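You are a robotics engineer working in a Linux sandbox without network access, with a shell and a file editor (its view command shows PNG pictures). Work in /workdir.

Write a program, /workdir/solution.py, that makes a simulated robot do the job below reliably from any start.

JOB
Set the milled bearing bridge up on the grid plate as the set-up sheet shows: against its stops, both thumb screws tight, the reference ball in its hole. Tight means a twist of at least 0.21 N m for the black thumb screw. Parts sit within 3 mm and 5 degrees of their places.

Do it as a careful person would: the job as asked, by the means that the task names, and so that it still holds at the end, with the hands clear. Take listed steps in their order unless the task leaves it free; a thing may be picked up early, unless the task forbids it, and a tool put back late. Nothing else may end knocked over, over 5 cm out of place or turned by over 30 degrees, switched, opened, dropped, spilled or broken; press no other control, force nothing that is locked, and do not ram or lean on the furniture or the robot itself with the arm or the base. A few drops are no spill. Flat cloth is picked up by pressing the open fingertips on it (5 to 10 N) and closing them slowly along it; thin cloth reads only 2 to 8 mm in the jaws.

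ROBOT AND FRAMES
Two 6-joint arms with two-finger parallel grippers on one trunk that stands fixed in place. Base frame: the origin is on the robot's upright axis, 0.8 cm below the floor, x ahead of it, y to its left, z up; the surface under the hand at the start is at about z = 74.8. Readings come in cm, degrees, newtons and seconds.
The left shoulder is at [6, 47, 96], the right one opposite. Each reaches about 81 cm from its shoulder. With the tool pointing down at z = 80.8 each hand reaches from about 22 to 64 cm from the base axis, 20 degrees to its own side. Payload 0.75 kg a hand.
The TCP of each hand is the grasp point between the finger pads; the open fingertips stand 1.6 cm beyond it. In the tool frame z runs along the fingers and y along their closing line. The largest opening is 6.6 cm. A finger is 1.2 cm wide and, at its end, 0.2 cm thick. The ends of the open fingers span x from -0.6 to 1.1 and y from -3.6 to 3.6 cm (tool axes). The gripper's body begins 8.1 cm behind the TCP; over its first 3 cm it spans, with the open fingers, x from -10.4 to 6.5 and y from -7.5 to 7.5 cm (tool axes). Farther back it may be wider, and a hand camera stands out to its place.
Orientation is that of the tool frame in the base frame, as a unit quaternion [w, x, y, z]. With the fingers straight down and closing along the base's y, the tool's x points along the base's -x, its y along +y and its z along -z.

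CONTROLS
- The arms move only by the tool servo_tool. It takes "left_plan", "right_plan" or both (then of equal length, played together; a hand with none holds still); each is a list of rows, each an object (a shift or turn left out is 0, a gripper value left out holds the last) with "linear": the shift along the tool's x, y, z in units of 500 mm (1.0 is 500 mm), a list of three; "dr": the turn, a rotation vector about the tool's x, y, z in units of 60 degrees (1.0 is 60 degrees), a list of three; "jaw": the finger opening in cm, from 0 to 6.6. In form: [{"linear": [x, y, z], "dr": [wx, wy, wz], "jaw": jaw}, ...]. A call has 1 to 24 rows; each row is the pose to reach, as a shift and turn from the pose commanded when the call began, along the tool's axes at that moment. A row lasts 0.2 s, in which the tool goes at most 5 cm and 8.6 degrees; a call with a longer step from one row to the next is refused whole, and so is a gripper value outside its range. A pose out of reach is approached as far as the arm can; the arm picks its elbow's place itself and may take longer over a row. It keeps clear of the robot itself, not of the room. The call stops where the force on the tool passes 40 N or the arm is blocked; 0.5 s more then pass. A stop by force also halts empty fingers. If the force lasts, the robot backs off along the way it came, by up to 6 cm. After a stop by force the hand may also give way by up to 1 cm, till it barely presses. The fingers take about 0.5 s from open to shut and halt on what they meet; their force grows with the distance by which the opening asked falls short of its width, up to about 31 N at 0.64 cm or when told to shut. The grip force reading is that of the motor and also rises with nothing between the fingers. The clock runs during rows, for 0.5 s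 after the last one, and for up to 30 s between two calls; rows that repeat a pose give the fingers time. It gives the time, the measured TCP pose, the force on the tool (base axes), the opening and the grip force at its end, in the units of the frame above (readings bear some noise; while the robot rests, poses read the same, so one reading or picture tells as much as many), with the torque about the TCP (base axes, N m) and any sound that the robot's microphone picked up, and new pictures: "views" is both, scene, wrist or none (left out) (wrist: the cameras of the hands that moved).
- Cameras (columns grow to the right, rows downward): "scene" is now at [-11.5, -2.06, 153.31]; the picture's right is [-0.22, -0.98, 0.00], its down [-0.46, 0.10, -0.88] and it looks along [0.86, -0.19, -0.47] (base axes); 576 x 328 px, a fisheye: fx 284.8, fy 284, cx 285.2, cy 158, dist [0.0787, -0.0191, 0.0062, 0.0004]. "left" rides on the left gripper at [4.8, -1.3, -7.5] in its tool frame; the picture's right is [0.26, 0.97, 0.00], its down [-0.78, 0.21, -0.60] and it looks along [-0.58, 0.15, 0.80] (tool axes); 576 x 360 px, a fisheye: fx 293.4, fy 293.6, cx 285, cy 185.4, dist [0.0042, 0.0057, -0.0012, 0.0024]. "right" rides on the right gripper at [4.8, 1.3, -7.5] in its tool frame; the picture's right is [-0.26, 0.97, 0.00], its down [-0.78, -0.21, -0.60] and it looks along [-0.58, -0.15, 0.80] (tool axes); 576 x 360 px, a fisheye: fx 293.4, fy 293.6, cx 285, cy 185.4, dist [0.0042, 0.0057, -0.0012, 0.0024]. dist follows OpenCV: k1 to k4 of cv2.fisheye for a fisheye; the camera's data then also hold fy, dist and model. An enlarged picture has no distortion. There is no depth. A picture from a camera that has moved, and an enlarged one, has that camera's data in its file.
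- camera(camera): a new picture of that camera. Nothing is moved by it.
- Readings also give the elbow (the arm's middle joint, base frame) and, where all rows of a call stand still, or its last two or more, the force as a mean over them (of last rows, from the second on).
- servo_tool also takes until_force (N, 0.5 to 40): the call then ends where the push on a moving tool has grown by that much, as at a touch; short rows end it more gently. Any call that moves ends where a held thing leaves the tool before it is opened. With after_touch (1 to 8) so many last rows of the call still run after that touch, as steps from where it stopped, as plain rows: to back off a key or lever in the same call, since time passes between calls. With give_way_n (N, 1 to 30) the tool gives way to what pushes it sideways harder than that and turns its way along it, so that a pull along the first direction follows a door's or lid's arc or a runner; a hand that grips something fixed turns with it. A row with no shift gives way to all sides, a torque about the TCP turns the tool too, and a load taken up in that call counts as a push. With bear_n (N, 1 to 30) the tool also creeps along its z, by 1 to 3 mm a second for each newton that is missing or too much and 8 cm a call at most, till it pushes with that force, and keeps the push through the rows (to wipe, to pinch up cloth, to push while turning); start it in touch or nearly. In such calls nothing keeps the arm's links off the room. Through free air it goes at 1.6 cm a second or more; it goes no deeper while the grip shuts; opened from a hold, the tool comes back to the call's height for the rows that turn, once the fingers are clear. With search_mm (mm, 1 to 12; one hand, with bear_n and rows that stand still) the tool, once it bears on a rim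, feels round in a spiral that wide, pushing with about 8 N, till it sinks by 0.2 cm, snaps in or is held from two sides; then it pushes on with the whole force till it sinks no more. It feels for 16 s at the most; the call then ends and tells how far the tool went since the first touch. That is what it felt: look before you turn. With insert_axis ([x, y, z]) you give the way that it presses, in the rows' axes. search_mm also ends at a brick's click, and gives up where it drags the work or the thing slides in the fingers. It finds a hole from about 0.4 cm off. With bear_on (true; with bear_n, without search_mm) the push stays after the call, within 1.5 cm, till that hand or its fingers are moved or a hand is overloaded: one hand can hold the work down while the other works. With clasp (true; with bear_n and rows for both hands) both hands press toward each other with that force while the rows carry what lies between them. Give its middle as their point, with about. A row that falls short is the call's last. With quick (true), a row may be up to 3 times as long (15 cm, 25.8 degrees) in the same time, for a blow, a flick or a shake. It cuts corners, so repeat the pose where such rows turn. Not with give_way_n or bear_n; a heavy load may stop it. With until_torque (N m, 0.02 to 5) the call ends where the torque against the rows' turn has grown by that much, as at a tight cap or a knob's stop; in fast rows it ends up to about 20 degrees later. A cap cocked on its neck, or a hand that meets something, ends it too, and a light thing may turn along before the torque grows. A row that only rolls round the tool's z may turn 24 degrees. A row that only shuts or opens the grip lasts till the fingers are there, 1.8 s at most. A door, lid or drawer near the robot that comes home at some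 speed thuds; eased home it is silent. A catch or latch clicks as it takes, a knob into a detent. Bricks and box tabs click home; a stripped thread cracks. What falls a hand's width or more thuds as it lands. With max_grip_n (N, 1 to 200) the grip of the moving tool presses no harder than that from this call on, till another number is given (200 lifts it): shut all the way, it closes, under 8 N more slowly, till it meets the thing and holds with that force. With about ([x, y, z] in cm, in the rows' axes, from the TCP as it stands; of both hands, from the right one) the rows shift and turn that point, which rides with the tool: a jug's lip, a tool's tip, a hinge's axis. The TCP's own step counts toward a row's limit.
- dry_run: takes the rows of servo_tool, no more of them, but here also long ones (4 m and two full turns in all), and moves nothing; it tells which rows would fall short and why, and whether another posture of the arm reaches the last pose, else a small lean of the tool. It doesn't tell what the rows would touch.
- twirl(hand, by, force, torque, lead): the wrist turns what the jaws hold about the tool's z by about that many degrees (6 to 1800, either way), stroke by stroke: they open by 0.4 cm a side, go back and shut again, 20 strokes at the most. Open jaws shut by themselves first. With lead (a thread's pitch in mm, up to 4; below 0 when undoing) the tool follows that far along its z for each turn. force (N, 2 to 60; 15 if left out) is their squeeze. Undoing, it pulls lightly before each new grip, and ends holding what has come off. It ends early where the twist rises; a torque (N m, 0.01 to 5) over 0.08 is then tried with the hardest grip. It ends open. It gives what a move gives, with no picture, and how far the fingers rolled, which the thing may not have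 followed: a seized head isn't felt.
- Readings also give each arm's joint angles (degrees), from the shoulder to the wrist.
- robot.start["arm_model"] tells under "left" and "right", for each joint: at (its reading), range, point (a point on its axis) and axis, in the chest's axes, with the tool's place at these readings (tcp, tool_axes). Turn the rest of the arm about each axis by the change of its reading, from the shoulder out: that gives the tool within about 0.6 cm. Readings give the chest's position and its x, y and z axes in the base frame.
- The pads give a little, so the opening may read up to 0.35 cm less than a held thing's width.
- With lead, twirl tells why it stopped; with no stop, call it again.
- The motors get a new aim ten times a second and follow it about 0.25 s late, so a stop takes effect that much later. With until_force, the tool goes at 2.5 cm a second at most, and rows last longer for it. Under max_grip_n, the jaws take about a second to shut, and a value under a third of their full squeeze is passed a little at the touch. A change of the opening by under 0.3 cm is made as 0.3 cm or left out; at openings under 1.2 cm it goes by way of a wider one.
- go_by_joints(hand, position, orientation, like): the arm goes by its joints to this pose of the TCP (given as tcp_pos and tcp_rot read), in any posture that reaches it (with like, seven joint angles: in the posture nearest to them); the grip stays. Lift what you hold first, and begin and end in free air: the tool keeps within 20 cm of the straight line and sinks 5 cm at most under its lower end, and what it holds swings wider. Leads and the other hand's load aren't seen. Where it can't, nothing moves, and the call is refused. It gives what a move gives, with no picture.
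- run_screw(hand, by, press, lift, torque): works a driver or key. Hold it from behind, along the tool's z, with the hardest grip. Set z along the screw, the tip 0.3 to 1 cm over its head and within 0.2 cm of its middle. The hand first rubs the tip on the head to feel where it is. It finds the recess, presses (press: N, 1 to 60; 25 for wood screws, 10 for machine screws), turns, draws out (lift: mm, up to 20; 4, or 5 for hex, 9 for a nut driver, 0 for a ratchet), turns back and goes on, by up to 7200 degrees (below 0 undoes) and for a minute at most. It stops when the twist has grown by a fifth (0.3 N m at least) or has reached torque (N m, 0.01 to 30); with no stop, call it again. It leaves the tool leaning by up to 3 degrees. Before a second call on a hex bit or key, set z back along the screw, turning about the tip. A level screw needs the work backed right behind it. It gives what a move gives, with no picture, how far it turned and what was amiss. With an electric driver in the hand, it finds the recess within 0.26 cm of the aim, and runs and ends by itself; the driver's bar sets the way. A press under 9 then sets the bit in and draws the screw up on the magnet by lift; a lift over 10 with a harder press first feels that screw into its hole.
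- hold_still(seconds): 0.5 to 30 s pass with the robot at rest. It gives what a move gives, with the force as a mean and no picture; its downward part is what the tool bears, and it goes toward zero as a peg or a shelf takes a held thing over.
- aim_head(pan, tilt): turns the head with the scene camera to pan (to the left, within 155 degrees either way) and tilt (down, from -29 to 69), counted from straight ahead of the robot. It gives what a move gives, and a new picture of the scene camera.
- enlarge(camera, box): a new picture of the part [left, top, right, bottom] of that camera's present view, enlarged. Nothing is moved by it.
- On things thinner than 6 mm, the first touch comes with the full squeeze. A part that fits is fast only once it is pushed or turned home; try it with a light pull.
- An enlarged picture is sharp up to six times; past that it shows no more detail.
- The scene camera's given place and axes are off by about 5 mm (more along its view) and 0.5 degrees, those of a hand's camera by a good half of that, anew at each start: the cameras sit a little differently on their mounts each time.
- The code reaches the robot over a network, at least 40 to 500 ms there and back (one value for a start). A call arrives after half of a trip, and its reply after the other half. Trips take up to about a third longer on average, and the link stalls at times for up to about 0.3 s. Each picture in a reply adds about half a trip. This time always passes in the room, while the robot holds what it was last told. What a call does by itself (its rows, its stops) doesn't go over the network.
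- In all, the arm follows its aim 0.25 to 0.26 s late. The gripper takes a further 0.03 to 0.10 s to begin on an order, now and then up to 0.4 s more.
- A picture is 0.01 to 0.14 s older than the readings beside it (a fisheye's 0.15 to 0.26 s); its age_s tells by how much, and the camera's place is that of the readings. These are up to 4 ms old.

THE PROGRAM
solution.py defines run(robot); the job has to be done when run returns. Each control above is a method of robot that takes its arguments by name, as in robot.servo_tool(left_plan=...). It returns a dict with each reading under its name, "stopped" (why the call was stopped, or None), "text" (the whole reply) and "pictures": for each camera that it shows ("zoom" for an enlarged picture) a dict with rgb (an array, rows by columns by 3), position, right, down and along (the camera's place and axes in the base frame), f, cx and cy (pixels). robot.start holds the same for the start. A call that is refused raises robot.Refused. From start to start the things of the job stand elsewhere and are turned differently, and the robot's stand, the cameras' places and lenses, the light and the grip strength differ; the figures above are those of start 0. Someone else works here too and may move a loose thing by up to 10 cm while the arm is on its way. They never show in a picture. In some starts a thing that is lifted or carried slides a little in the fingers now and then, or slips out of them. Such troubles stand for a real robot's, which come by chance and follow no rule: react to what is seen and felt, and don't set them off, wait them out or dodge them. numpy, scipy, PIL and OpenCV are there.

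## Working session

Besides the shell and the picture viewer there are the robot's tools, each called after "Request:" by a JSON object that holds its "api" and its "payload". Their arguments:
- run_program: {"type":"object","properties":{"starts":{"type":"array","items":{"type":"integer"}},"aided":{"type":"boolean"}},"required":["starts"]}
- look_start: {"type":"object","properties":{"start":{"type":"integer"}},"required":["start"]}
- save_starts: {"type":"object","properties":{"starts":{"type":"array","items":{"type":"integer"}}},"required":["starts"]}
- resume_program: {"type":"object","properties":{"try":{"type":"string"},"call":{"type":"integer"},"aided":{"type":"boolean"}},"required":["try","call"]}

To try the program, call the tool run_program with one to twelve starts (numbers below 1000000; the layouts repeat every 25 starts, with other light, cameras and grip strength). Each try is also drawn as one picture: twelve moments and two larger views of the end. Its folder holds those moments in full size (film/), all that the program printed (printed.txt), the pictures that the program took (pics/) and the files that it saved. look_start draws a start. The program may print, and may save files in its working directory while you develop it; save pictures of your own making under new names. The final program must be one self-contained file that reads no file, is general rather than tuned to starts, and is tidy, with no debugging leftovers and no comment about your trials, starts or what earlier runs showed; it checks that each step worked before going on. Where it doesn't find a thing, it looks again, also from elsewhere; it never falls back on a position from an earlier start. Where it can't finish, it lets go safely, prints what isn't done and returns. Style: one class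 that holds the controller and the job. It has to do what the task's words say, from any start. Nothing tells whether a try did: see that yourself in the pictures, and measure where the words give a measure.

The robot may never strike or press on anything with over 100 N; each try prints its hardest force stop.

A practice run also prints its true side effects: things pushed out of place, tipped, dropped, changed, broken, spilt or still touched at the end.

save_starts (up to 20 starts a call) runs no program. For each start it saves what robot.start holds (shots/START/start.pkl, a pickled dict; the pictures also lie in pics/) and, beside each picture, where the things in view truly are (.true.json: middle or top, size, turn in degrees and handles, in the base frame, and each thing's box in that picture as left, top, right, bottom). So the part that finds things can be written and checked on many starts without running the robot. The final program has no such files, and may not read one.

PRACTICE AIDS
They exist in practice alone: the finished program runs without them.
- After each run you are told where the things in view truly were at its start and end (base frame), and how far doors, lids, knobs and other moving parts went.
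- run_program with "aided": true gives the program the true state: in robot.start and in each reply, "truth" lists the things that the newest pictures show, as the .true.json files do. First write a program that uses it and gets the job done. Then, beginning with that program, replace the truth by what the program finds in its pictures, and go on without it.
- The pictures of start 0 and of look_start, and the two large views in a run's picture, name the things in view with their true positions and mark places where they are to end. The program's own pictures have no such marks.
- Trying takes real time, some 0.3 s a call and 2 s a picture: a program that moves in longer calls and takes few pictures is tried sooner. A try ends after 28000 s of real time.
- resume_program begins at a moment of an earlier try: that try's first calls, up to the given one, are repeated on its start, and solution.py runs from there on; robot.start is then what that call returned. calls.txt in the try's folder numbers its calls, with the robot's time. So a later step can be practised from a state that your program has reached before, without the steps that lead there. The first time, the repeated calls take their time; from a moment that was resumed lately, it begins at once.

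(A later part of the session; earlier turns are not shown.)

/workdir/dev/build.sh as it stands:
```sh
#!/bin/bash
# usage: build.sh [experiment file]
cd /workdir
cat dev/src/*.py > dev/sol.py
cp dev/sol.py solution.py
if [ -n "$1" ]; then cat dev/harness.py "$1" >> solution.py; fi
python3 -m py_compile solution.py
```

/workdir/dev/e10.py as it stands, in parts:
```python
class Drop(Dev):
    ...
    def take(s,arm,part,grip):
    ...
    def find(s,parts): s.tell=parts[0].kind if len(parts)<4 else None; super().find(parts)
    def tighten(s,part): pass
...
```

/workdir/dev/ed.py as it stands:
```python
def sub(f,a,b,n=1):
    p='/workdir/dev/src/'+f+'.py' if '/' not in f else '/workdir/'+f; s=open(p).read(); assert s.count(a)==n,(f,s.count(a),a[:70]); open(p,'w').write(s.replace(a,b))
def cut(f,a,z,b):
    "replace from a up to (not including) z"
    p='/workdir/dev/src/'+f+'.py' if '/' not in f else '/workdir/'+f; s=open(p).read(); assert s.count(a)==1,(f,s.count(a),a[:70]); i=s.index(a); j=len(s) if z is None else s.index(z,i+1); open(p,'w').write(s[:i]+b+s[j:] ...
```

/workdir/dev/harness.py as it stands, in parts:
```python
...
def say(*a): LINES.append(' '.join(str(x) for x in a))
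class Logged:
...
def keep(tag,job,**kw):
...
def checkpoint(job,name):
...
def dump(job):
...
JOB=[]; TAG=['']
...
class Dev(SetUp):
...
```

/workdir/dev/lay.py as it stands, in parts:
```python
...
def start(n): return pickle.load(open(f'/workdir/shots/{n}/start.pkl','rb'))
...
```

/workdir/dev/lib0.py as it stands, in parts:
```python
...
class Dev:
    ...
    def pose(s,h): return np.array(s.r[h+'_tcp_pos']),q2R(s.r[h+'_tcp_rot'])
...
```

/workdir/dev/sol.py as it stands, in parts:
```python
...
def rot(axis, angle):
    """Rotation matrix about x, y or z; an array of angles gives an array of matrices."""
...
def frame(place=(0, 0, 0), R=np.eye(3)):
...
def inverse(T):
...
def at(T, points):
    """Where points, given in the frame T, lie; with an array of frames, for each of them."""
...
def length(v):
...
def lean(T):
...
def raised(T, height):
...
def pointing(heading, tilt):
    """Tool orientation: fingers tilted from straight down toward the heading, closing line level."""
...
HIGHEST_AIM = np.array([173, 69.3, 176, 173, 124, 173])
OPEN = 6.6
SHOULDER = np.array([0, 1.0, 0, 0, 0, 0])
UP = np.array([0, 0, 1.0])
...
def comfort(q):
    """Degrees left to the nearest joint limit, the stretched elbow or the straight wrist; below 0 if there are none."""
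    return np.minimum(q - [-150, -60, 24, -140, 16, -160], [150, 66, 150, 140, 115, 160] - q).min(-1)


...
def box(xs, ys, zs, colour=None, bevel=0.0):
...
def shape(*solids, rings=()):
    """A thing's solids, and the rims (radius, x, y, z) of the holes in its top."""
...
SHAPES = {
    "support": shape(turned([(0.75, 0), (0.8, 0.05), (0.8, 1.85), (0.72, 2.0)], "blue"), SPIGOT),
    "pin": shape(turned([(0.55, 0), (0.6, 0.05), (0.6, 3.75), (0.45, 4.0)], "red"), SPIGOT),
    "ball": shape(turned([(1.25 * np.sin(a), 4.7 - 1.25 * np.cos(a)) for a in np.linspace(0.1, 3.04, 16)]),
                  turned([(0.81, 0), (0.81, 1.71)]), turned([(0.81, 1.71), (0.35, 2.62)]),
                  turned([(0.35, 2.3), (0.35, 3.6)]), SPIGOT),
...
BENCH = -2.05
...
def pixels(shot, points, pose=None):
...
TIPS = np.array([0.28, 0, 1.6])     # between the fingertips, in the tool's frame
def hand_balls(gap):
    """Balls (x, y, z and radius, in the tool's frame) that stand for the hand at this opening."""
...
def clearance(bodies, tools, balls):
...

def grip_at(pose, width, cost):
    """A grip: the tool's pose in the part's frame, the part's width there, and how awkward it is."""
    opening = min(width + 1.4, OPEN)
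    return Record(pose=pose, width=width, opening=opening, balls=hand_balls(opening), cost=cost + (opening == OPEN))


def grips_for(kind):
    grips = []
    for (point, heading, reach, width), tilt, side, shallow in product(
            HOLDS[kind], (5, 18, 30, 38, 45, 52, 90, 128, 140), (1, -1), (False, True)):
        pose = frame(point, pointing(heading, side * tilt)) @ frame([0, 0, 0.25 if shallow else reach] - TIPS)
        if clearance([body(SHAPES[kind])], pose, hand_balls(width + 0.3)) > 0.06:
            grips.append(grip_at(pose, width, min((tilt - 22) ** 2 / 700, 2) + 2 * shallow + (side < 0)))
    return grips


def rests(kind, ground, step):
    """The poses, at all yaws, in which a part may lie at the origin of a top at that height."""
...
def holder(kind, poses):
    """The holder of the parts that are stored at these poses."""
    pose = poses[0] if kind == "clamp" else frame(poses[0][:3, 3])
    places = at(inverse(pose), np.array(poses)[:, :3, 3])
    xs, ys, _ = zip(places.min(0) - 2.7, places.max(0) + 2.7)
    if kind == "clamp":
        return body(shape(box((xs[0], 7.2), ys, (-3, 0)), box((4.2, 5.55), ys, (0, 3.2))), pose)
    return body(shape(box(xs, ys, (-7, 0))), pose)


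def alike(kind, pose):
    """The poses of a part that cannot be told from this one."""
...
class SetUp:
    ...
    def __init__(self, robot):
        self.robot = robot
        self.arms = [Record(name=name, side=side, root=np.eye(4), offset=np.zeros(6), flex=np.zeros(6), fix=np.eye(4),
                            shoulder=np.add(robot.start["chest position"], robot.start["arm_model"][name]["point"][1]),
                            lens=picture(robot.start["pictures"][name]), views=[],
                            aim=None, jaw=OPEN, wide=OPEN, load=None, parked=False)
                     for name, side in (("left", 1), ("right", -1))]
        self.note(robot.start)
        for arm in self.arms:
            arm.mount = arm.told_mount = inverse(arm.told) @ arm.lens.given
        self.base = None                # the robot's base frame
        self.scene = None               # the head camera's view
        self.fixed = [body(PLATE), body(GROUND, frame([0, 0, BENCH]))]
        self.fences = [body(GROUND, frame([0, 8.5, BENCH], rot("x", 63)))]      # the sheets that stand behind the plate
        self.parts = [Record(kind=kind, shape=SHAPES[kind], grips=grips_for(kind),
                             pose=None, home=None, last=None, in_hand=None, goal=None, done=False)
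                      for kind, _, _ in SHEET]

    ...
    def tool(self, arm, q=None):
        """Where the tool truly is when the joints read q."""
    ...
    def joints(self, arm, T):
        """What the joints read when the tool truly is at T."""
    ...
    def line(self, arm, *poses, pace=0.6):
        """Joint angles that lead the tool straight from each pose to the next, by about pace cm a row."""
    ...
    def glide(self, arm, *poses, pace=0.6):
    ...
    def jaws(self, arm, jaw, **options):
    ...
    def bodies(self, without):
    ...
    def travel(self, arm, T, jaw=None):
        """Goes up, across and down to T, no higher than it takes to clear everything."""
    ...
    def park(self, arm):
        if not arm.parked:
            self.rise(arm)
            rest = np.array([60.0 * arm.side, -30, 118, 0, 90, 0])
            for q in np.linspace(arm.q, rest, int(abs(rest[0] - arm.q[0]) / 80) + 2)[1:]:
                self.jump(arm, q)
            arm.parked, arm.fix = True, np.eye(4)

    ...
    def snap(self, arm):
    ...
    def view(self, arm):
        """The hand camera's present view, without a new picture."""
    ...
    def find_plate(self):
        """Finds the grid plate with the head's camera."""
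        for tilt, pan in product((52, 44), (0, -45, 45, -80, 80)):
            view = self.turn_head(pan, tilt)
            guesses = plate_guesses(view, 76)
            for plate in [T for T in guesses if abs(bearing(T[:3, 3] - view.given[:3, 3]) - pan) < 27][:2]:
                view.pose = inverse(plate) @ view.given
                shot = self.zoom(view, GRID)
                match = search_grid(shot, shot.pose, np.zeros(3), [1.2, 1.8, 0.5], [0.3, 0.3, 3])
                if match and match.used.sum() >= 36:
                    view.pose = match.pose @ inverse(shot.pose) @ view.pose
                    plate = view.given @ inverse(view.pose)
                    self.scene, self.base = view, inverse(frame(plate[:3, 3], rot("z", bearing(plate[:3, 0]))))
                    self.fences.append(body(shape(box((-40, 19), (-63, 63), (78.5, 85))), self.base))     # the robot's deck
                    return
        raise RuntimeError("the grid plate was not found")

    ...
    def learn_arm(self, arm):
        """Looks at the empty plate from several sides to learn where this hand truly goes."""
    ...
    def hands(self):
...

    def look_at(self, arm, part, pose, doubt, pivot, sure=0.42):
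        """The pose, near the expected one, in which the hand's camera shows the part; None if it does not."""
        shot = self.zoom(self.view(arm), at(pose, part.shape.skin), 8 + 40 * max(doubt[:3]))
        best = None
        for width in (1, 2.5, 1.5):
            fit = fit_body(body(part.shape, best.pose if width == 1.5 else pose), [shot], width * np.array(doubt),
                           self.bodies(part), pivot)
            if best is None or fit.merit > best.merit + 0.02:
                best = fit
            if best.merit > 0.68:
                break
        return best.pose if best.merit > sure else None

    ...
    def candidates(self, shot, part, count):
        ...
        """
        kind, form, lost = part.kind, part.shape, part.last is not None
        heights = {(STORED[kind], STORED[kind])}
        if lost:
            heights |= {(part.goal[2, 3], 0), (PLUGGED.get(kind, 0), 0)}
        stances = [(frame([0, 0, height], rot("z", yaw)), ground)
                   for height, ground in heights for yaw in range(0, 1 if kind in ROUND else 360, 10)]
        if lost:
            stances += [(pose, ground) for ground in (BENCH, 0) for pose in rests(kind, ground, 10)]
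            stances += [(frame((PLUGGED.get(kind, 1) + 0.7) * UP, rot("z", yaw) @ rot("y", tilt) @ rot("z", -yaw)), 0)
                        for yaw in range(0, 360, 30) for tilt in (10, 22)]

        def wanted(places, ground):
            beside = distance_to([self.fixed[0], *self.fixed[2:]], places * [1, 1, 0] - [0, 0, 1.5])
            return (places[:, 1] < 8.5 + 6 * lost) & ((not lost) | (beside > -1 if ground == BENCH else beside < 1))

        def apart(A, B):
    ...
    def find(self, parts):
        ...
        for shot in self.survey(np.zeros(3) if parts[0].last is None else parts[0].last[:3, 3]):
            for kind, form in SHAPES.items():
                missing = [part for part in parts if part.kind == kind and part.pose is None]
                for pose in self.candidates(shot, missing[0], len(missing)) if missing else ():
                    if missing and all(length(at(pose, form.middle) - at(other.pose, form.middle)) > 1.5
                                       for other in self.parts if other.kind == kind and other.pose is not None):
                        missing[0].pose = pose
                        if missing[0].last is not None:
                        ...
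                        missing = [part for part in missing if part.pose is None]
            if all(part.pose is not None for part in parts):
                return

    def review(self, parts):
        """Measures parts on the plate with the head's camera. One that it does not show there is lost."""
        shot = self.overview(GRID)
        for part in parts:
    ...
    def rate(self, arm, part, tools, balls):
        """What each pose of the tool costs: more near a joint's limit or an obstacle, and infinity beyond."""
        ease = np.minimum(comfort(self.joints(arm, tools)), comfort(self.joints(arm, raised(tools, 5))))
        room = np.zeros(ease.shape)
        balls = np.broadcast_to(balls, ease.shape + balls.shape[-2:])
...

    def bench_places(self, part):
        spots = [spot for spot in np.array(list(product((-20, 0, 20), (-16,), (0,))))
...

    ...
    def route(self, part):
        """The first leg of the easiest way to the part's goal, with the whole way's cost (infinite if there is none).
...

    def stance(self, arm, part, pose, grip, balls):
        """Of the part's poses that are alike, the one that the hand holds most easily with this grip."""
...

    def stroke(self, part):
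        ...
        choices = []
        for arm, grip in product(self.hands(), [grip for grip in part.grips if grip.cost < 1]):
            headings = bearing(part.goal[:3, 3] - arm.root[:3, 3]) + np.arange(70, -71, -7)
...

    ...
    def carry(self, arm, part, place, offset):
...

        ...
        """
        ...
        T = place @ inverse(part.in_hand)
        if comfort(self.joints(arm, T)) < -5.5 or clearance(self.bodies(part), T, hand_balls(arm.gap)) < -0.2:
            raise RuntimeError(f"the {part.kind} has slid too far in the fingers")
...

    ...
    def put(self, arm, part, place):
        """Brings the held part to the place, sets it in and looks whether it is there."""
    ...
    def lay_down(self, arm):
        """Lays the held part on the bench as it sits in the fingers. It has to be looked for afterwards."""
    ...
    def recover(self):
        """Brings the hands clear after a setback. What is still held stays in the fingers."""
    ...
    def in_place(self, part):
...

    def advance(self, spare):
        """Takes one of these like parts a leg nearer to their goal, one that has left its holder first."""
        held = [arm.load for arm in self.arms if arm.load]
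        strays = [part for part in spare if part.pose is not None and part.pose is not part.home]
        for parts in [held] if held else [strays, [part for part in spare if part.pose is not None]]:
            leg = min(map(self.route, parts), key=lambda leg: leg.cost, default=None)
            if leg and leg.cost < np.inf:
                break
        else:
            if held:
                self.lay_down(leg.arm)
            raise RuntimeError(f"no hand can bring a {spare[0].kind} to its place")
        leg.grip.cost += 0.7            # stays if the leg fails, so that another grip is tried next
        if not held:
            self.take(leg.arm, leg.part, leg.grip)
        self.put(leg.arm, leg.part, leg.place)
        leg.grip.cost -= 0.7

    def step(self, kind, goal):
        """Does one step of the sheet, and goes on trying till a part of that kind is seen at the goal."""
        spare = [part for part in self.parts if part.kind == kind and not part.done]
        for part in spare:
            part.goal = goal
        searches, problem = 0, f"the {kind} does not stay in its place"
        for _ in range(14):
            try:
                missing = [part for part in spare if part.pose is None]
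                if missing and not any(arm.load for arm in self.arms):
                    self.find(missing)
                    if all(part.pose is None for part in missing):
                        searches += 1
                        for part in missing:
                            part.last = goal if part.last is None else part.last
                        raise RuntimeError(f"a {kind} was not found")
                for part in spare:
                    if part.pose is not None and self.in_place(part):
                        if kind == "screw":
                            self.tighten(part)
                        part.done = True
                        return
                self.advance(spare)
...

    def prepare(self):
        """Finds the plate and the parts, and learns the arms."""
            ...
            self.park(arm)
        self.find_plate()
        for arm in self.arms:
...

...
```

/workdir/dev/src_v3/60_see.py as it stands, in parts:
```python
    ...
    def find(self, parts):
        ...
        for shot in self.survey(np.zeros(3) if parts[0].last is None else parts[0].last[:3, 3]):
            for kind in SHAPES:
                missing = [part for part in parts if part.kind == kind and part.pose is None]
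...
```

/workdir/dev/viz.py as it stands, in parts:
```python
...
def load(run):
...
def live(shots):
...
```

View /tmp/m.png

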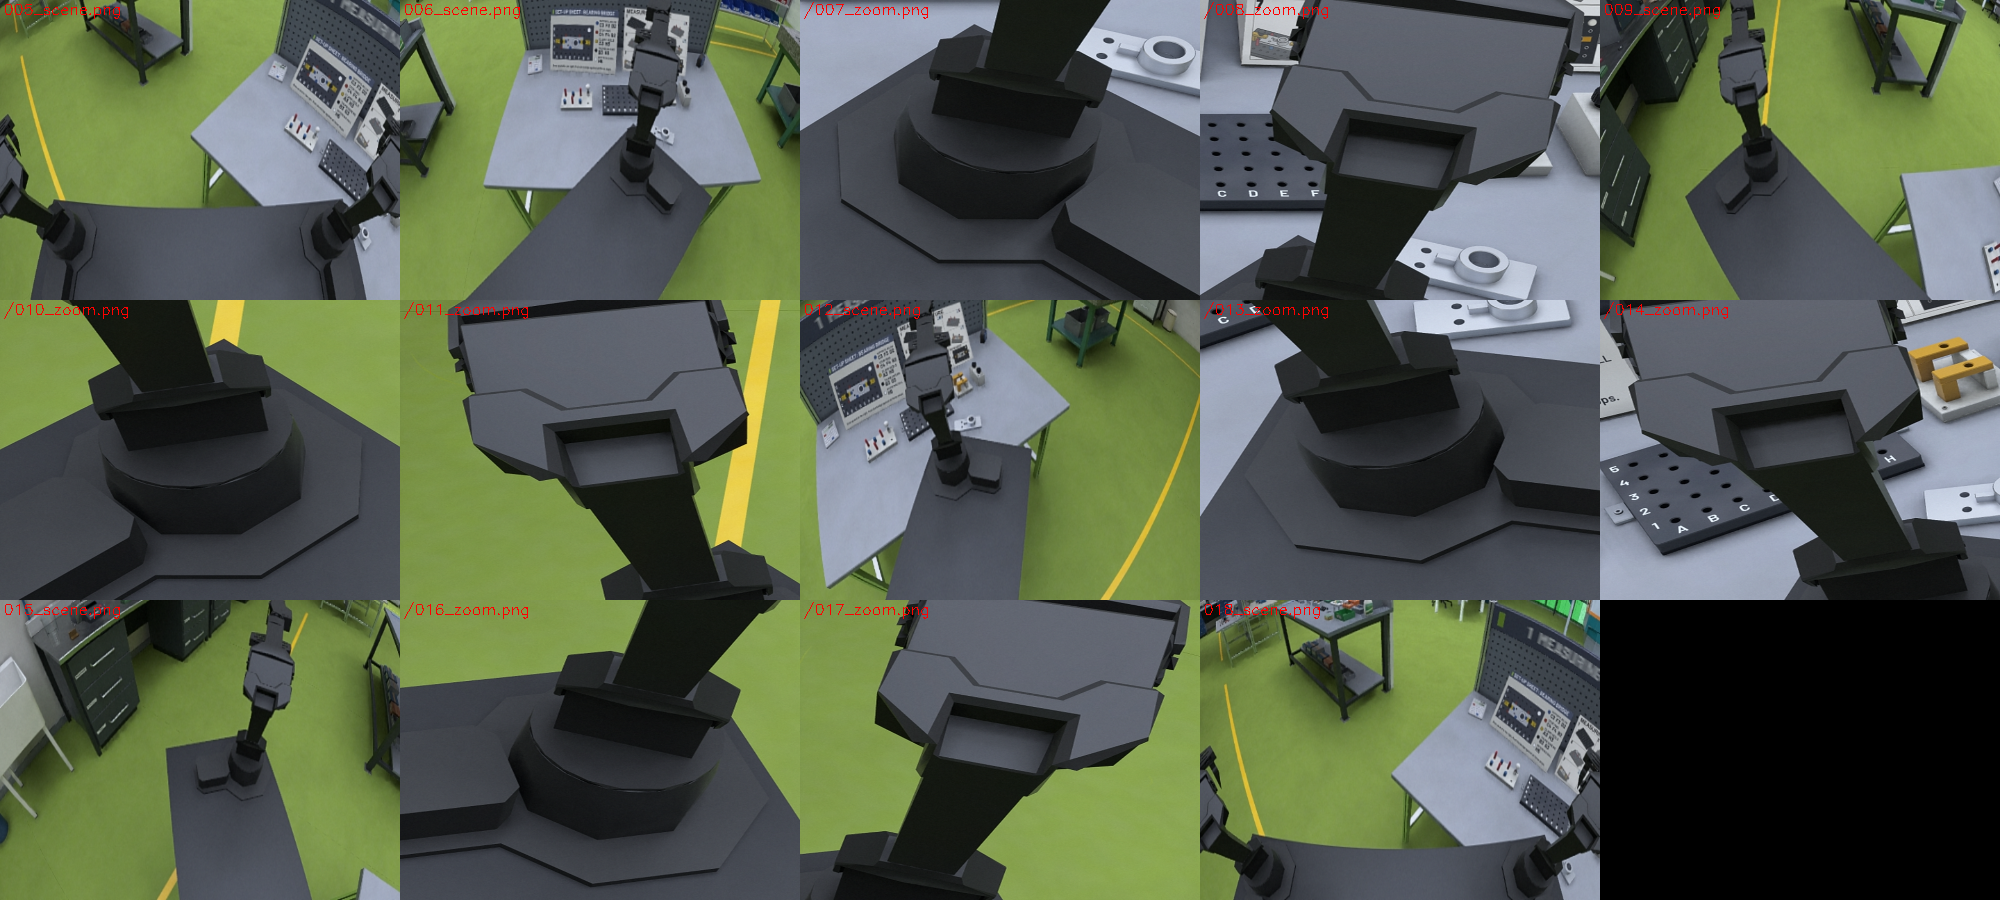

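```bash
cd /workdir && cat > /tmp/e.py <<'E'
import sys; sys.path.insert(0,'/workdir/dev')
from ed import *
sub('50_control','''            rest = np.array([60.0 * arm.side, -30, 118, 0, 90, 0])
''','''            rest = self.rest * [arm.side, 1, 1, 1, 1, 1]
''')
sub('50_control','''        self.base = None  ''','''        self.rest = FOLDED              # how an arm waits
        self.base = None  ''')
sub('10_geom','''OPEN = 6.6
''','''FOLDED, SWUNG_BACK = np.array([[60.0, -30, 118, 0, 90, 0], [125, -8, 100, 0, 88, 0]])
OPEN = 6.6
''')
sub('60_see','''        for tilt, pan in product((52, 44), (0, -45, 45, -80, 80)):
''','''        for (tilt, rest), pan in product(((52, FOLDED), (48, SWUNG_BACK), (44, FOLDED)), (0, -45, 45, -80, 80)):
            if pan == 0:
                self.rest = rest
                for arm in self.arms:
                    arm.parked = False
                    self.park(arm)
''')
sub('60_see','''"""Finds the grid plate with the head's camera."""''','''"""Finds the grid plate with the head's camera, and a way for the arms to wait that leaves it in view."""''')
sub('70_job','''        for arm in self.arms:
            self.park(arm)
        self.find_plate()''','''        self.find_plate()''')
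sub('60_see','''    def look_at(''','''    def vacant(self, part, pose):
        """Whether no other part of the same kind is known to be at that pose."""
        return all(length(at(pose, part.shape.middle) - at(other.pose, part.shape.middle)) > 1.2 for other in self.parts
                   if other.kind == part.kind and other.pose is not None and other is not part)

    def look_at(''')
sub('60_see','best.merit > sure else','best.merit > sure and self.vacant(part, best.pose) else')
sub('60_see','''                    if missing and all(length(at(pose, form.middle) - at(other.pose, form.middle)) > 1.5
                                       for other in self.parts if other.kind == kind and other.pose is not None):
''','''                    if missing and self.vacant(missing[0], pose):
''')
sub('60_see','for kind, form in SHAPES.items():','for kind in SHAPES:')
E
python3 /tmp/e.py; bash dev/build.sh dev/e10.py; cat > dev/st.py <<'E'
from viz import *
np.set_printoptions(precision=1)
def cases():
    for n,cp,kinds in ((12,10,'ball'),(16,1,'support'),(16,6,'clamp'),(16,6,'screw'),(21,9,'screw'),(7,4,'pin')):
        fin=load(f'026_start{n}')['state']; _,d=pickle.load(open(f'runs/026_start{n}/cp_{cp}.pkl','rb'))
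        for i,p in enumerate(fin['parts']):
            if p.kind==kinds and p.pose is not None and lean(p.pose)>30:
                _,d=pickle.load(open(f'runs/026_start{n}/cp_{cp}.pkl','rb'))
                job=object.__new__(SetUp); job.__dict__.update(d); part=job.parts[i]; part.pose=p.pose; part.goal=p.goal; part.grips=grips_for(p.kind); yield n,job,part
if __name__=='__main__':
  for n,job,part in cases():
    out=[]
    for arm in job.hands():
        tools=alike(part.kind,part.pose)[:,None]@np.array([g.pose for g in part.grips]); balls=np.array([g.balls for g in part.grips])
        ease=np.minimum(comfort(job.joints(arm,tools)),comfort(job.joints(arm,raised(tools,5))))
        room=clearance(job.bodies(part),tools,balls); fen=clearance(job.fences,tools,balls)
        out.append('%s reach %d room %.2f fence %.2f | free %d ease %.0f'%(arm.name,(ease>0).sum(),room[ease>0].max(initial=-9),np.minimum(fen,room)[ease>0].max(initial=-9),(room>.05).sum(),ease[room>.05].max(initial=-99)))
    t=time.time(); print(n,part.kind,part.pose[:3,3],part.pose[:3,2],len(part.grips),*out,job.route(part).cost,'%.1fs'%(time.time()-t),sep='  ')
E
python3 dev/st.py
```

```text
12  ball  [-10.8   8.6  -1.6]  [-1.  -0.3 -0. ]  36  left reach 54 room -0.32 fence -0.67 | free 0 ease -99  right reach 0 room -9.00 fence -9.00 | free 0 ease -99  inf  2.2s
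16  support  [-26.   -1.4   0.5]  [0.9 0.4 0.1]  36  left reach 118 room -0.04 fence -0.04 | free 0 ease -99  right reach 0 room -9.00 fence -9.00 | free 0 ease -99  inf  1.8s
16  screw  [24.1 10.1 -0.6]  [-0.2  1.  -0.2]  36  left reach 0 room -9.00 fence -9.00 | free 18 ease -10  right reach 0 room -9.00 fence -9.00 | free 18 ease -10  inf  2.3s
16  screw  [-7.7  5.   1.3]  [ 1.  -0.1  0.2]  36  left reach 36 room -0.01 fence -0.01 | free 10 ease -9  right reach 0 room -9.00 fence -9.00 | free 10 ease -9  inf  2.3s
21  screw  [30.9  1.8 -1. ]  [0.2 1.  0.2]  36  left reach 0 room -9.00 fence -9.00 | free 0 ease -99  right reach 78 room -1.18 fence -1.18 | free 0 ease -99  inf  2.6s
7  pin  [-24.8   0.5   0.3]  [-0.1 -1.  -0. ]  36  left reach 194 room 0.03 fence 0.03 | free 4 ease -7  right reach 0 room -9.00 fence -9.00 | free 4 ease -7  inf  1.3s
```

```bash
cd /workdir && cat > /tmp/t.py <<'E'
import sys; sys.path.insert(0,'/workdir/dev')
from st import *
def pinches(part):
    turns=np.array([pointing(h,t)@rot('z',r) for h in range(0,360,20) for t in (10,28,42,54) for r in range(-80,81,20)])
    out=[]
    for piece in part.shape.solids:
        c=at(part.pose,piece.corners); w=np.ptp(turns[:,:,1]@c.T,axis=1)
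        for k in np.flatnonzero(w<w.min()+0.5):
            for reach in (0.25,0.8):
                out.append((frame(at(part.pose,piece.middle),turns[k])@frame([0,0,reach]-TIPS),w[k],w.min(),reach))
    return out
for n,job,part in cases():
    t=time.time(); P=pinches(part); tools=np.array([p[0] for p in P]); balls=np.array([hand_balls(p[1]+0.6) for p in P])
    own=clearance([part],tools,balls)>0.1
    res=[]
    for arm in job.hands():
        c=np.where(own,job.rate(arm,part,tools,balls),np.inf); k=c.argmin(); res.append('%s n %d best %.1f w %.1f/%.1f r %.1f'%(arm.name,np.isfinite(c).sum(),c[k],*P[k][1:]))
    print(n,part.kind,len(P),own.sum(),res,'%.1fs'%(time.time()-t))
E
python3 /tmp/t.py; grep -E "confirm" runs/026_start12/trace.txt | tail -2 | cut -c1-130;  grep -E "fit.*(spot screw|confirm)" runs/026_start19/trace.txt | tail -8 | cut -c1-130; grep "fit.*find screw" runs/026_start19/trace.txt | awk '$NF>0.47' | cut -c1-130 | head -8
```

```text
12 ball 4480 1181 ['left n 0 best inf w 2.5/2.5 r 0.2', 'right n 0 best inf w 2.5/2.5 r 0.2'] 1.6s
16 support 1616 319 ['left n 4 best 1.2 w 1.8/1.6 r 0.2', 'right n 0 best inf w 2.0/1.6 r 0.2'] 0.4s
16 screw 430 128 ['left n 0 best inf w 1.9/1.6 r 0.2', 'right n 0 best inf w 1.9/1.6 r 0.2'] 0.1s
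16 screw 344 105 ['left n 4 best 1.2 w 1.1/0.8 r 0.2', 'right n 0 best inf w 1.6/1.4 r 0.2'] 0.1s
21 screw 400 119 ['left n 0 best inf w 1.9/1.5 r 0.2', 'right n 0 best inf w 1.9/1.5 r 0.2'] 0.1s
7 pin 1436 317 ['left n 7 best 1.1 w 1.6/1.2 r 0.2', 'right n 0 best inf w 1.6/1.2 r 0.2'] 0.3s
   fit[92] confirm ball pose [-11.09   8.29  -0.81] d [ 0.2  -0.51 -0.04] [-2.5  4.4 -9.7] merit 0.65
   fit[93] confirm ball pose [-10.82   8.63  -1.62] d [ 0.43 -0.02 -0.93] [ -0.5   3.4 -13.1] merit 0.70
   fit[79] spot screw pose [35.    0.29  3.39] d [-0.01  0.    0.  ] [-0. -0.  0.] merit 0.00
   fit[80] spot screw pose [35.35  0.68  3.44] d [ 0.04  0.06 -0.02] [ 0.7 -0.5  0. ] merit 0.03
   fit[147] confirm screw pose [-14.15  -3.94   0.82] d [ 0.39  0.25 -0.21] [-1.3  0.4 -4.4] merit 0.24
   fit[148] confirm screw pose [-13.79  -2.95   0.44] d [ 0.52  1.28 -0.71] [  4.   -0.1 -15.1] merit 0.24
   fit[149] confirm screw pose [-14.19  -4.29   1.44] d [-0.16 -0.35  0.68] [-3.  -1.6 -5.4] merit 0.24
   fit[221] confirm screw pose [-14.48  -4.54   1.63] d [ 0.13 -0.37  0.45] [ 6.   1.1 -1.7] merit 0.21
   fit[222] confirm screw pose [-13.91  -3.62   0.82] d [ 0.26  0.56 -0.04] [ -8.2   1.4 -21.4] merit 0.22
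   fit[223] confirm screw pose [-14.16  -5.04   1.32] d [ 0.27 -0.46 -0.45] [ 6.4  1.6 -1.7] merit 0.23
   fit[69] find screw pose [34.36 -0.74  4.29] d [0.11 0.24 0.2 ] [14.7 -9.8  0.5] merit 0.63
   fit[96] find screw pose [ 6.58 -6.11  4.01] d [-0.11  0.02 -0.01] [-0.8 -2.2 -0.1] merit 0.52
   fit[111] find screw pose [-5.59 -2.63  1.32] d [0.09 0.03 0.03] [-0.8  2.4  0.1] merit 0.52
   fit[112] find screw pose [13.36  0.24 -0.75] d [ 0.08 -0.01  0.12] [-2.4 -0.2  2.3] merit 0.51
   fit[132] find screw pose [-9.49 -3.59  3.23] d [ 0.1   0.11 -0.16] [-4.7  2.9 -0.6] merit 0.48
   fit[134] find screw pose [-5.91 -1.86  1.15] d [-0.42 -0.05 -0.17] [ 0.3  4.3 -2.4] merit 0.52
   fit[141] find screw pose [-12.13  -9.98   0.95] d [ 0.02 -0.27 -0.18] [ 0.5 -5.   7.9] merit 0.55
   fit[142] find screw pose [-36.87  10.77  -0.93] d [ 0.52 -0.05 -0.11] [-0.4 -1.1 -6.1] merit 0.49
```

```bash
cd /workdir && cat > /tmp/e.py <<'E'
import sys; sys.path.insert(0,'/workdir/dev')
from ed import *
sub('45_grips','''def grip_at(pose, width, cost):''','''def grip_at(pose, width, cost, play=1.4):''')
sub('45_grips','min(width + 1.4, OPEN)','min(width + play, OPEN)')
sub('70_job','''    def stance(self''','''    def pinch(self, part):
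        """Any arm and grip at all that can lift a part from where it has fallen; None if there are none."""
        turns = np.array([pointing(heading, tilt) @ rot("z", roll) for heading, tilt, roll
                          in product(range(0, 360, 15), (10, 28, 42, 54), range(-80, 81, 20))])
        choices = []
        for arm, piece, reach in product(self.hands(), part.shape.solids, (0.25, 0.8)):
            widths = np.ptp(turns[:, :, 1] @ at(part.pose, piece.corners).T, axis=1)
            tools = frame(at(part.pose, piece.middle), turns) @ frame([0, 0, reach] - TIPS)
            for k in np.flatnonzero((widths < widths.min() + 0.5) & (comfort(self.joints(arm, tools)) > 0)):
                skew = widths[k] - widths.min()
                grip = grip_at(inverse(part.pose) @ tools[k], widths.min(), 2 * skew - reach, skew + 0.6)
                if clearance([part], tools[k], grip.balls) > 0.1:
                    choices.append((self.rate(arm, part, tools[[k]], grip.balls)[0] + grip.cost, arm, grip))
        cost, *choice = min(choices, key=lambda entry: entry[0], default=[np.inf])
        return choice if cost < np.inf else None

    def stance(self''')
cut('70_job','    def advance(self','    def prepare(self','''    def advance(self, spare):
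        """Takes one of these like parts a leg nearer to their goal, one that has left its holder first.

        One that has no way there is laid on the open bench. Tells whether anything could be done.
        """
        held = [arm.load for arm in self.arms if arm.load]
        known = [part for part in spare if part.pose is not None]
        strays = [part for part in known if part.pose is not part.home]
        for parts in [held] if held else [strays, known]:
            leg = min(map(self.route, parts), key=lambda leg: leg.cost, default=None)
            if leg and leg.cost < np.inf:
                leg.grip.cost += 0.7        # stays if the leg fails, so that another grip is tried next
                if not held:
                    self.take(leg.arm, leg.part, leg.grip)
                self.put(leg.arm, leg.part, leg.place)
                leg.grip.cost -= 0.7
                return True
        if held:
            self.lay_down(leg.arm)
            return True
        for part in strays:
            choice = self.pinch(part)
            if choice:
                self.take(choice[0], part, choice[1])
                self.lay_down(choice[0])
                return True
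            part.last, part.pose = part.pose, None
        return False

    def step(self, kind, goal):
        """Does one step of the sheet, and goes on trying till a part of that kind is seen at the goal."""
        spare = [part for part in self.parts if part.kind == kind and not part.done]
        for part in spare:
            part.goal = goal
        dead_ends, problem = 0, f"the {kind} does not stay in its place"
        for _ in range(16):
            try:
                missing = [part for part in spare if part.pose is None]
                if missing and not any(arm.load for arm in self.arms):
                    self.find(missing)
                for part in spare:
                    if part.pose is not None and self.in_place(part):
                        if kind == "screw":
                            self.tighten(part)
                        part.done = True
                        return
                dead_ends += not self.advance(spare)
            except RuntimeError as trouble:
                problem = trouble
                self.recover()
            if dead_ends > 2:
                raise RuntimeError(f"no {kind} was found that a hand can bring to its place")
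        raise RuntimeError(problem)

''')
sub('60_see','''            if all(part.pose is not None for part in parts):
                return
''','''            if all(part.pose is not None for part in parts):
                return
        for part in parts:
            if part.pose is None and part.last is None:
                part.last = np.eye(4)
''')
sub('60_see','''            stances += [(pose, ground) for ground in (BENCH, 0) for pose in rests(kind, ground, 10)]
''','''            for ground in (BENCH, 0, 3.2):
                stances += [(pose, ground) for pose in rests(kind, ground, 10)]
                stances.append((frame((ground - form.corners[:, 2].min()) * UP), ground))
''')
sub('45_grips','(5, 18, 30, 38, 45, 52, 90, 128, 140)','(5, 18, 30, 38, 45, 52, 58, 90, 110, 128, 140)')
E
python3 /tmp/e.py; bash dev/build.sh dev/e10.py; python3 dev/plan.py 34 100; python3 - <<'E'
import sys; sys.path.insert(0,'/workdir/dev')
from st import *
for n,job,part in cases():
    t=time.time(); c=job.pinch(part); print(n,part.kind,c and (c[0].name,c[1].width,c[1].opening),'%.1f'%(time.time()-t))
D=load('026_start21'); K=[k for k in D['keep'] if k['tag']=='find' and k['kind']=='screw']
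s=live(K[0]['shots'])[0]; im=cv2.resize(s.rgb[...,::-1].astype(np.uint8),None,fx=1.6,fy=1.6)
for b in D['state']['fixed'][2:]:
    for p in b.shape.solids:
        for e in p.ends:
            a=(pixels(s,at(b.pose,e))*1.6).astype(int)
            if at(b.pose,e)[:,2].min()>-1: cv2.line(im,tuple(a[0].tolist()),tuple(a[1].tolist()),(0,0,255),1)
cv2.imwrite('/tmp/m.png',im)
E
```

```text
34 21s su L38>A1 R52>C3 | su L45>B1 R38>F3 | su L45>B1 R38>D2 | pi FAIL | pi L38>A1 R45>F4 | pi L52s>B2 | br R38>(0,0) | cl FAIL | cl Re18>H1/60 R38>H3/165 | sc R52>B3 FAIL | sc R30>G3 turnR38:69 | ba L45>A1 R45>H5
100 18s su R52>C3 | su L45>A1 R30>F3 | su L45>A1 R30>D2 | pi L45>A1 R38>C4 | pi L45>A1 R30>F4 | pi L45>A1 R30>B2 | br R30>(0,0) | cl Re30>A3/0 | cl Re30>H1/30 R30>H3/155 | sc R30>B3 turnR38:70 | sc R38>G3 turnR30:70 | ba R58>H5
12 ball None 0.3
16 support ('left', np.float64(1.603873940033127), np.float64(2.6107285675548177)) 0.4
16 screw None 0.1
16 screw ('left', np.float64(0.7840274990348921), np.float64(1.4317535298224695)) 0.1
21 screw None 0.1
7 pin ('left', np.float64(0.7827665559730193), np.float64(1.4515794447767285)) 0.2
```

View /tmp/m.png

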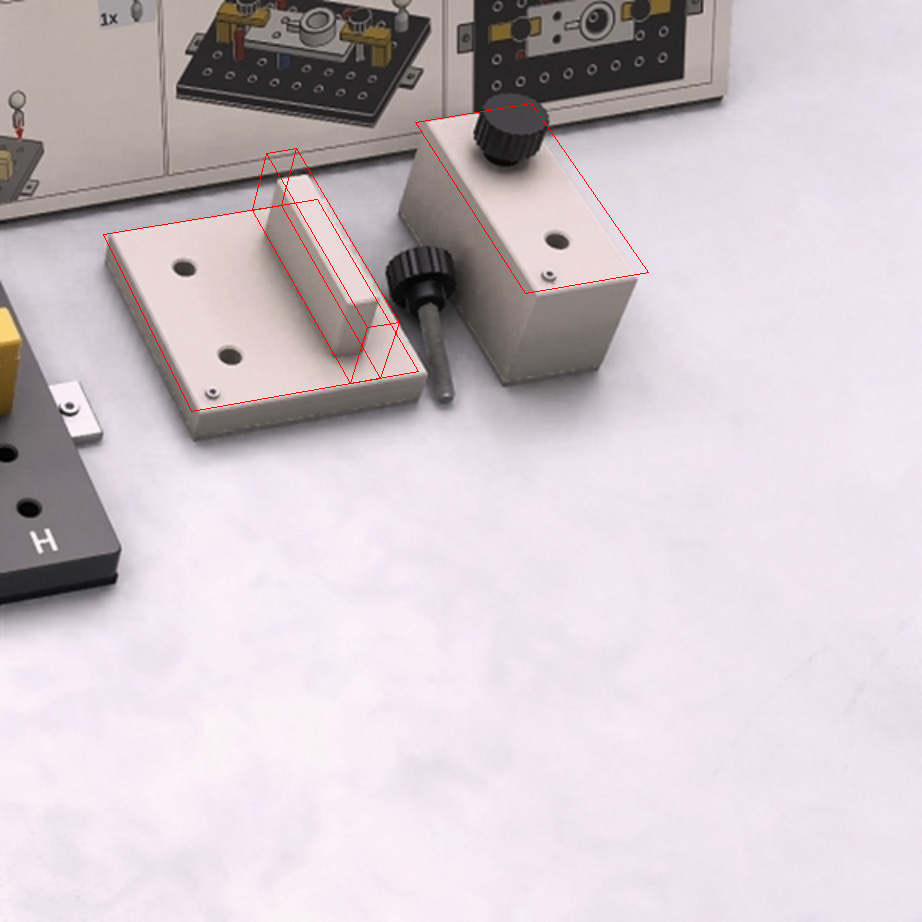

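```bash
cd /workdir && cat > /tmp/e.py <<'E'
import sys; sys.path.insert(0,'/workdir/dev')
from ed import *
sub('70_job','''        for arm, piece, reach in product(self.hands(), part.shape.solids, (0.25, 0.8)):
            widths = np.ptp(turns[:, :, 1] @ at(part.pose, piece.corners).T, axis=1)
            tools = frame(at(part.pose, piece.middle), turns) @ frame([0, 0, reach] - TIPS)
''','''        for arm, piece, along, reach in product(self.hands(), part.shape.solids, (0, -0.4, 0.4), (0.25, 0.8)):
            size, widths = np.ptp(piece.corners, axis=0), np.ptp(turns[:, :, 1] @ at(part.pose, piece.corners).T, axis=1)
            point = piece.middle + along * size * (size == size.max())
            tools = frame(at(part.pose, point), turns) @ frame([0, 0, reach] - TIPS)
''')
sub('70_job','2 * skew - reach, skew','2 * skew + 5 * abs(along) - reach, skew')
sub('45_grips','box((4.2, 5.55), ys, (0, 3.2))','box((4.2, 5.55), (ys[0] + 1, ys[1] - 1), (0, 3.2))')
sub('10_geom','[150, 66, 150, 140','[150, 68.5, 150, 140')
sub('70_job','< -5.5 or','< -3 or')
E
python3 /tmp/e.py; bash dev/build.sh dev/e10.py; python3 dev/plan.py 34 100 7 12; python3 - <<'E'
import sys; sys.path.insert(0,'/workdir/dev')
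from st import *
for n,job,part in cases():
    t=time.time(); c=job.pinch(part); print(n,part.kind,c and (c[0].name,c[1].width,c[1].opening),'%.1f'%(time.time()-t))
s=pickle.load(open('shots/1/start.pkl','rb')); print(s['arm_model']['right']['range'])
E
python3 dev/lay.py | awk '{print $1,$2,$3,$4,$5,$6}' | tr '\n' ';'
```

```text
34 13s su L38>A1 R45>C3 | su L38>A1 R38>F3 | su L38>A1 R38>D2 | pi L38>A1 R52s>C4 | pi L38>A1 R45>F4 | pi L52s>B2 | br R38>(0,0) | cl Re58>A3/25 | cl Re30>H1/60 R38>H3/165 | sc R52>B3 FAIL | sc R30>G3 turnR38:69 | ba L38>A1 R45>H5
100 16s su R45>C3 | su L38>A1 R30>F3 | su L38>A1 R30>D2 | pi R52s>C4 | pi L38>A1 R30>F4 | pi L52s>B2 | br R30>(0,0) | cl Re30>A3/0 | cl Re30>H1/30 R30>H3/165 | sc R30>B3 turnR38:70 | sc R38>G3 turnR30:70 | ba R52>H5
7 17s su L38>A1 R38>C3 | su L38>A1 R38>F3 | su L38>A1 R38>D2 | pi L38>A1 R45>C4 | pi L38>A1 R38>F4 | pi L45>B2 | br R30>(0,0) | cl R18>E1/-30 Re52>A3/0 | cl Re30>H1/45 R38>H3/180 | sc R38>B3 turnR45:56 | sc R30>G3 turnR30:70 | ba L38>A1 R38>H5
12 13s su L38>C3 | su L52s>F3 | su L38>D2 | pi L38>C4 | pi L30>C1 R38>F4 | pi L30>B2 | br R38>(0,0) | cl Re30>D1/0 L38>A3/0 | cl Re30>H1/60 R38>H3/165 | sc R52>B3 turnL30:70 | sc R30>G3 turnR38:69 | ba L30>C1 R38>H5
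12 ball ('left', np.float64(2.4825814817373404), np.float64(3.0999945651949212)) 0.8
16 support ('left', np.float64(1.603873940033127), np.float64(2.6107285675548177)) 1.5
16 screw None 0.1
16 screw ('left', np.float64(0.7840274990348921), np.float64(1.4317535298224695)) 0.2
21 screw None 0.3
7 pin ('left', np.float64(0.7827665559730193), np.float64(1.4515794447767285)) 0.6
[[-175.0, 175.0], [-104.0, 70.0], [0.0, 0.0], [2.0, 178.0], [-175.0, 175.0], [-105.0, 126.0], [-175.0, 175.0]]
0 [56.7 4.5 76.9] -75.5 bridge;3 [57.3 3.5 75.9] -76.7 bridge;5 [ 40.5 -42.7 76.4] -125.5;6 [ 65. -12.8 76.1] -78.5;7 [ 62. -10. 76.6] -86.7;11 [ 33.4 -75.5 76.4] -134.4;14 [ 39.1 -43.2 76.6] -128.3;15 [ 54.7 -23.4 75.2] -102.8;20 [ 32.3 -47.6 76.6] -137.0;23 [58.3 -8.2 75.6] -89.8 bridge;25 [ 61.7 -14.8 76.4] -75.6;28 [57.3 3.5 75.4] -76.7 bridge;29 [ 40.4 -43.3 76.4] -127.6;30 [ 40.5 -42.7 76.1] -125.5;34 [65.4 -9.5 76.4] -89.1 bridge;36 [ 56.8 -10. 76.8] -89.4;38 [ 39. -41.7 76.6] -128.1;41 [ 39.6 -40.7 76.4] -123.7;100 [ 61.7 -14.8 76.1] -75.5;103 [ 61.9 -16. 76.4] -76.7;115 [ 54.7 -23.4 75.4] -102.8;112 [ 41.4 -42.3 75.4] -125.9;
```

```bash
cd /workdir && cat > /tmp/e.py <<'E'
import sys; sys.path.insert(0,'/workdir/dev')
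from ed import *
sub('10_geom','[150, 68.5, 150, 140','[150, 66, 150, 140')
sub('70_job','< -3 or','< 2 * STRAIN or')
sub('10_geom','''OPEN = 6.6
''','''STRAIN = -2.7                       # the least comfort that is put up with where there is no other way
OPEN = 6.6
''')
cut('70_job','        room = np.zeros(ease.shape)','    def bench_places','''        room, reached = np.zeros(ease.shape), ease > STRAIN
        balls = np.broadcast_to(balls, ease.shape + balls.shape[-2:])
        room[reached] = clearance(self.bodies(part) + self.fences, tools[reached], balls[reached])
        return np.where(room > 0.05, np.maximum(1 - ease / 14, -5 * ease).clip(0) + 5 * (ease < 0) + (1.6 - 4 * room).clip(0), np.inf)

''')
sub('70_job','''        return np.where(room > 0.05, np.maximum(1 - ease / 14, -5 * ease).clip(0) + 5 * (ease < 0) + (1.6 - 4 * room).clip(0), np.inf)
''','''        effort = np.where(ease > 0, (1 - ease / 14).clip(0), 7 - ease)
        return np.where(room > 0.05, effort + (1.6 - 4 * room).clip(0), np.inf)
''')
sub('70_job','(comfort(self.joints(arm, tools)) > 0)):','(comfort(self.joints(arm, tools)) > STRAIN)):')
sub('70_job','[grip for grip in part.grips if grip.cost < 1]','[grip for grip in grips_for(part.kind) if grip.cost < 1.9]')
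E
python3 /tmp/e.py; bash dev/build.sh dev/e10.py; python3 dev/plan.py 34 100 6 12 20 36
```

```text
34 17s su L38>A1 R52>C3 | su L45>B1 R38>F3 | su L45>B1 R38>D2 | pi L38>A1 R52s>C4 | pi L38>A1 R45>F4 | pi L52s>B2 | br R38>(0,0) | cl Re58>A3/25 | cl Re30>H1/60 R38>H3/165 | sc R52>B3 turnR52:14 | sc R30>G3 turnR38:69 | ba L45>A1 R45>H5
100 16s su R52>C3 | su L45>A1 R30>F3 | su L45>A1 R30>D2 | pi L45>A1 R38>C4 | pi L45>A1 R30>F4 | pi L45>A1 R30>B2 | br R30>(0,0) | cl Re30>A3/0 | cl Re30>H1/30 R30>H3/155 | sc R30>B3 turnR38:70 | sc R38>G3 turnR30:70 | ba R58>H5
6 16s su L45>A1 R38>C3 | su L45>A1 R38>F3 | su L45>A1 R38>D2 | pi L45>A1 R52>C4 | pi L45>A1 R38>F4 | pi L45>A1 R38>B2 | br R38>(0,0) | cl Re45>A3/0 | cl Re30>H1/45 R38>H3/145 | sc R38>B3 turnR45:56 | sc R38>G3 turnR38:70 | ba L45>A1 R45>H5
12 15s su L38>C3 | su L30>C1 R38>F3 | su L38>D2 | pi L38>C4 | pi L30>C1 R38>F4 | pi L30>B2 | br R38>(0,0) | cl Re30>D1/0 L38>A3/0 | cl Re38>H1/75 R45>H3/165 | sc R52>B3 turnL30:70 | sc R30>G3 turnR38:69 | ba L30>C1 R38>H5
20 11s su R18>C3 | su R18>F3 | su R18>D2 | pi R18>C4 | pi R18>F4 | pi R18>B2 | br FAIL | cl R30>A3/0 | cl FAIL | sc R18>B3 turnR5:70 | sc R18>G3 turnR-18:69 | ba R18>H5
36 19s su L52>C3 | su L30>A1 R30>F3 | su L52>D2 | pi L30>A1 R38>C4 | pi L30>A1 R30>F4 | pi L38>B2 | br R30>(0,0) | cl Re38>A3/0 | cl R18>H3/180 | sc R38>B3 turnR38:70 | sc R18>G3 turnR18:69 | ba L30>A1 R30>H5
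```

```bash
cd /workdir && ls runs/004_start14/pics/*.png runs/009_start*/pics/*.png | tr '\n' ' ' | sed 's/runs\///g; s/\/pics//g'; echo; cut -c1-260 runs/009_start14/printed.txt | head -30; tail -32 runs/009_start14/solution.py
```

```text
004_start14/000_left.png 004_start14/000_right.png 004_start14/000_scene.png 004_start14/001_zoom.png 004_start14/002_zoom.png 004_start14/003_zoom.png 004_start14/004_zoom.png 004_start14/005_zoom.png 004_start14/006_zoom.png 004_start14/007_zoom.png 004_start14/008_zoom.png 009_start11/000_left.png 009_start11/000_right.png 009_start11/000_scene.png 009_start11/002_right.png 009_start11/004_right.png 009_start11/007_right.png 009_start11/009_right.png 009_start11/011_right.png 009_start11/014_right.png 009_start11/015_scene.png 009_start11/016_zoom.png 009_start14/000_left.png 009_start14/000_right.png 009_start14/000_scene.png 009_start14/002_right.png 009_start14/004_right.png 009_start14/007_right.png 009_start14/009_right.png 009_start14/012_right.png 009_start14/014_right.png 009_start14/015_scene.png 009_start14/016_zoom.png 009_start20/000_left.png 009_start20/000_right.png 009_start20/000_scene.png 009_start20/002_right.png 009_start20/004_right.png 009_start20/007_right.png 009_start20/009_right.png 009_start20/012_right.png 009_start20/014_right.png 009_start20/015_scene.png 009_start20/016_zoom.png 009_start5/000_left.png 009_start5/000_right.png 009_start5/000_scene.png 009_start5/002_right.png 009_start5/004_right.png 009_start5/007_right.png 009_start5/009_right.png 009_start5/012_right.png 009_start5/014_right.png 009_start5/015_scene.png 009_start5/016_zoom.png 
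0 []
-45 []
-90 []
-90 []
45 []
70 []
    m=(g<0.4*bg).astype(np.uint8)
    n,L,st,c=cv2.connectedComponentsWithStats(m)
    H,W=g.shape
    ok=[i for i in range(1,n) if 6<=st[i,4]<2500 and st[i,0]>0 and st[i,1]>0 and st[i,0]+st[i,2]<W and st[i,1]+st[i,3]<H]
    return c[ok],st[ok,4]
def jac(h,q):
    T=fk(h,q); J=np.zeros((6,6))
    for i in range(6):
        d=np.zeros(6); d[i]=1e-3; T2=fk(h,q+d)
        J[:3,i]=(T2[:3,3]-T[:3,3])/1e-3; J[3:,i]=vr(T2[:3,:3]@T[:3,:3].T)/1e-3
    return J
def tau(h,q,r):
    J=jac(h,q); J[:3]*=0.01*180/np.pi
    return J.T@np.r_[r[h+'_wrist_force'],r[h+'_ft_torque']]
def grav(q):
    def E(q):
        R=rot('y',q[1]); e=0.79*(R@[2.07,0,22.6])[2]; p=R@UP
        R=R@rot('y',q[2]-90); e+=0.737*(p+R[:,0]*18.8)[2]; p=p+R[:,0]*30
        R=R@rot('x',q[3])@rot('y',q[4])@rot('x',q[5]); e+=0.962*(p+R@[10.4,0,1.7])[2]
        return e*0.0981
    return -np.array([(E(q+d)-E(q-d))/np.radians(.2) for d in np.eye(6)*.1])
def run(robot):
    d=Dev(robot)
    h='right'
    for az,r,z,tilt in ((0,22,100,-20),(-45,20,98,-30),(-90,22,98,-35),(-90,25,90,-50),(45,20,98,-30),(70,35,105,0)):
        try:
            d.jump(h,SH[h]*[1,1,0]+[r*np.cos(np.radians(az)),r*np.sin(np.radians(az)),z],toolR(az,tilt))
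            t=d.call('camera',camera=h)['truth']
            print(az,[x for x in t if 'bridge' in x['name']])
        except robot.Refused as e: print(az,e)
    r=d.call('aim_head',pan=-55,tilt=45)
    d.call('enlarge',camera='scene',box=[185,60,385,260])
```

```bash
cd /workdir && cat > dev/e11.py <<'E'
def run(robot):
    job=Dev(Logged(robot)); JOB.append(job)
    try:
        job.find_plate(); arm=job.arms[1]; job.learn_arm(arm); checkpoint(job,'a')
        bench=at(inverse(job.base),[0,0,BENCH])[2]; print('bench %.1f'%bench,len(arm.views))
        def pose(x,y,z,h,t,roll=0): return job.base@frame([x,y,bench+z],pointing(h,t)@rot('z',roll))@frame(-TIPS)
        def dry(T):
            D=inverse(job.tool(arm))@T; rows=[{'linear':(D[:3,3]/50*k/20).tolist()} for k in range(1,21)]
            r=job.robot.dry_run(right_plan=rows); say(r['text']); return r['text']
        for y,h,t in ((-30,215,50),(-36,200,48)):
            T=pose(22,y,2,h,t); say(job.joints(arm,T)); job.travel(arm,T,OPEN); s=job.snap(arm); keep('under',job,shots=[s])
            print([(x['centre'],x['yaw']) for x in job.robot.last['truth'] if 'bridge' in x['name']],end='')
        job.jaws(arm,0); dry(pose(12,-36,2,200,48))
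        job.glide(arm,job.base@frame([6,0,12])@inverse(job.base)@job.tool(arm))
        job.travel(arm,pose(22,-36,2,0,-45),0); dry(pose(12,-36,2,0,-45))
    except Exception: print(traceback.format_exc()[-600:])
    dump(job)
E
bash dev/build.sh dev/e11.py
```

```text
(no output)
```

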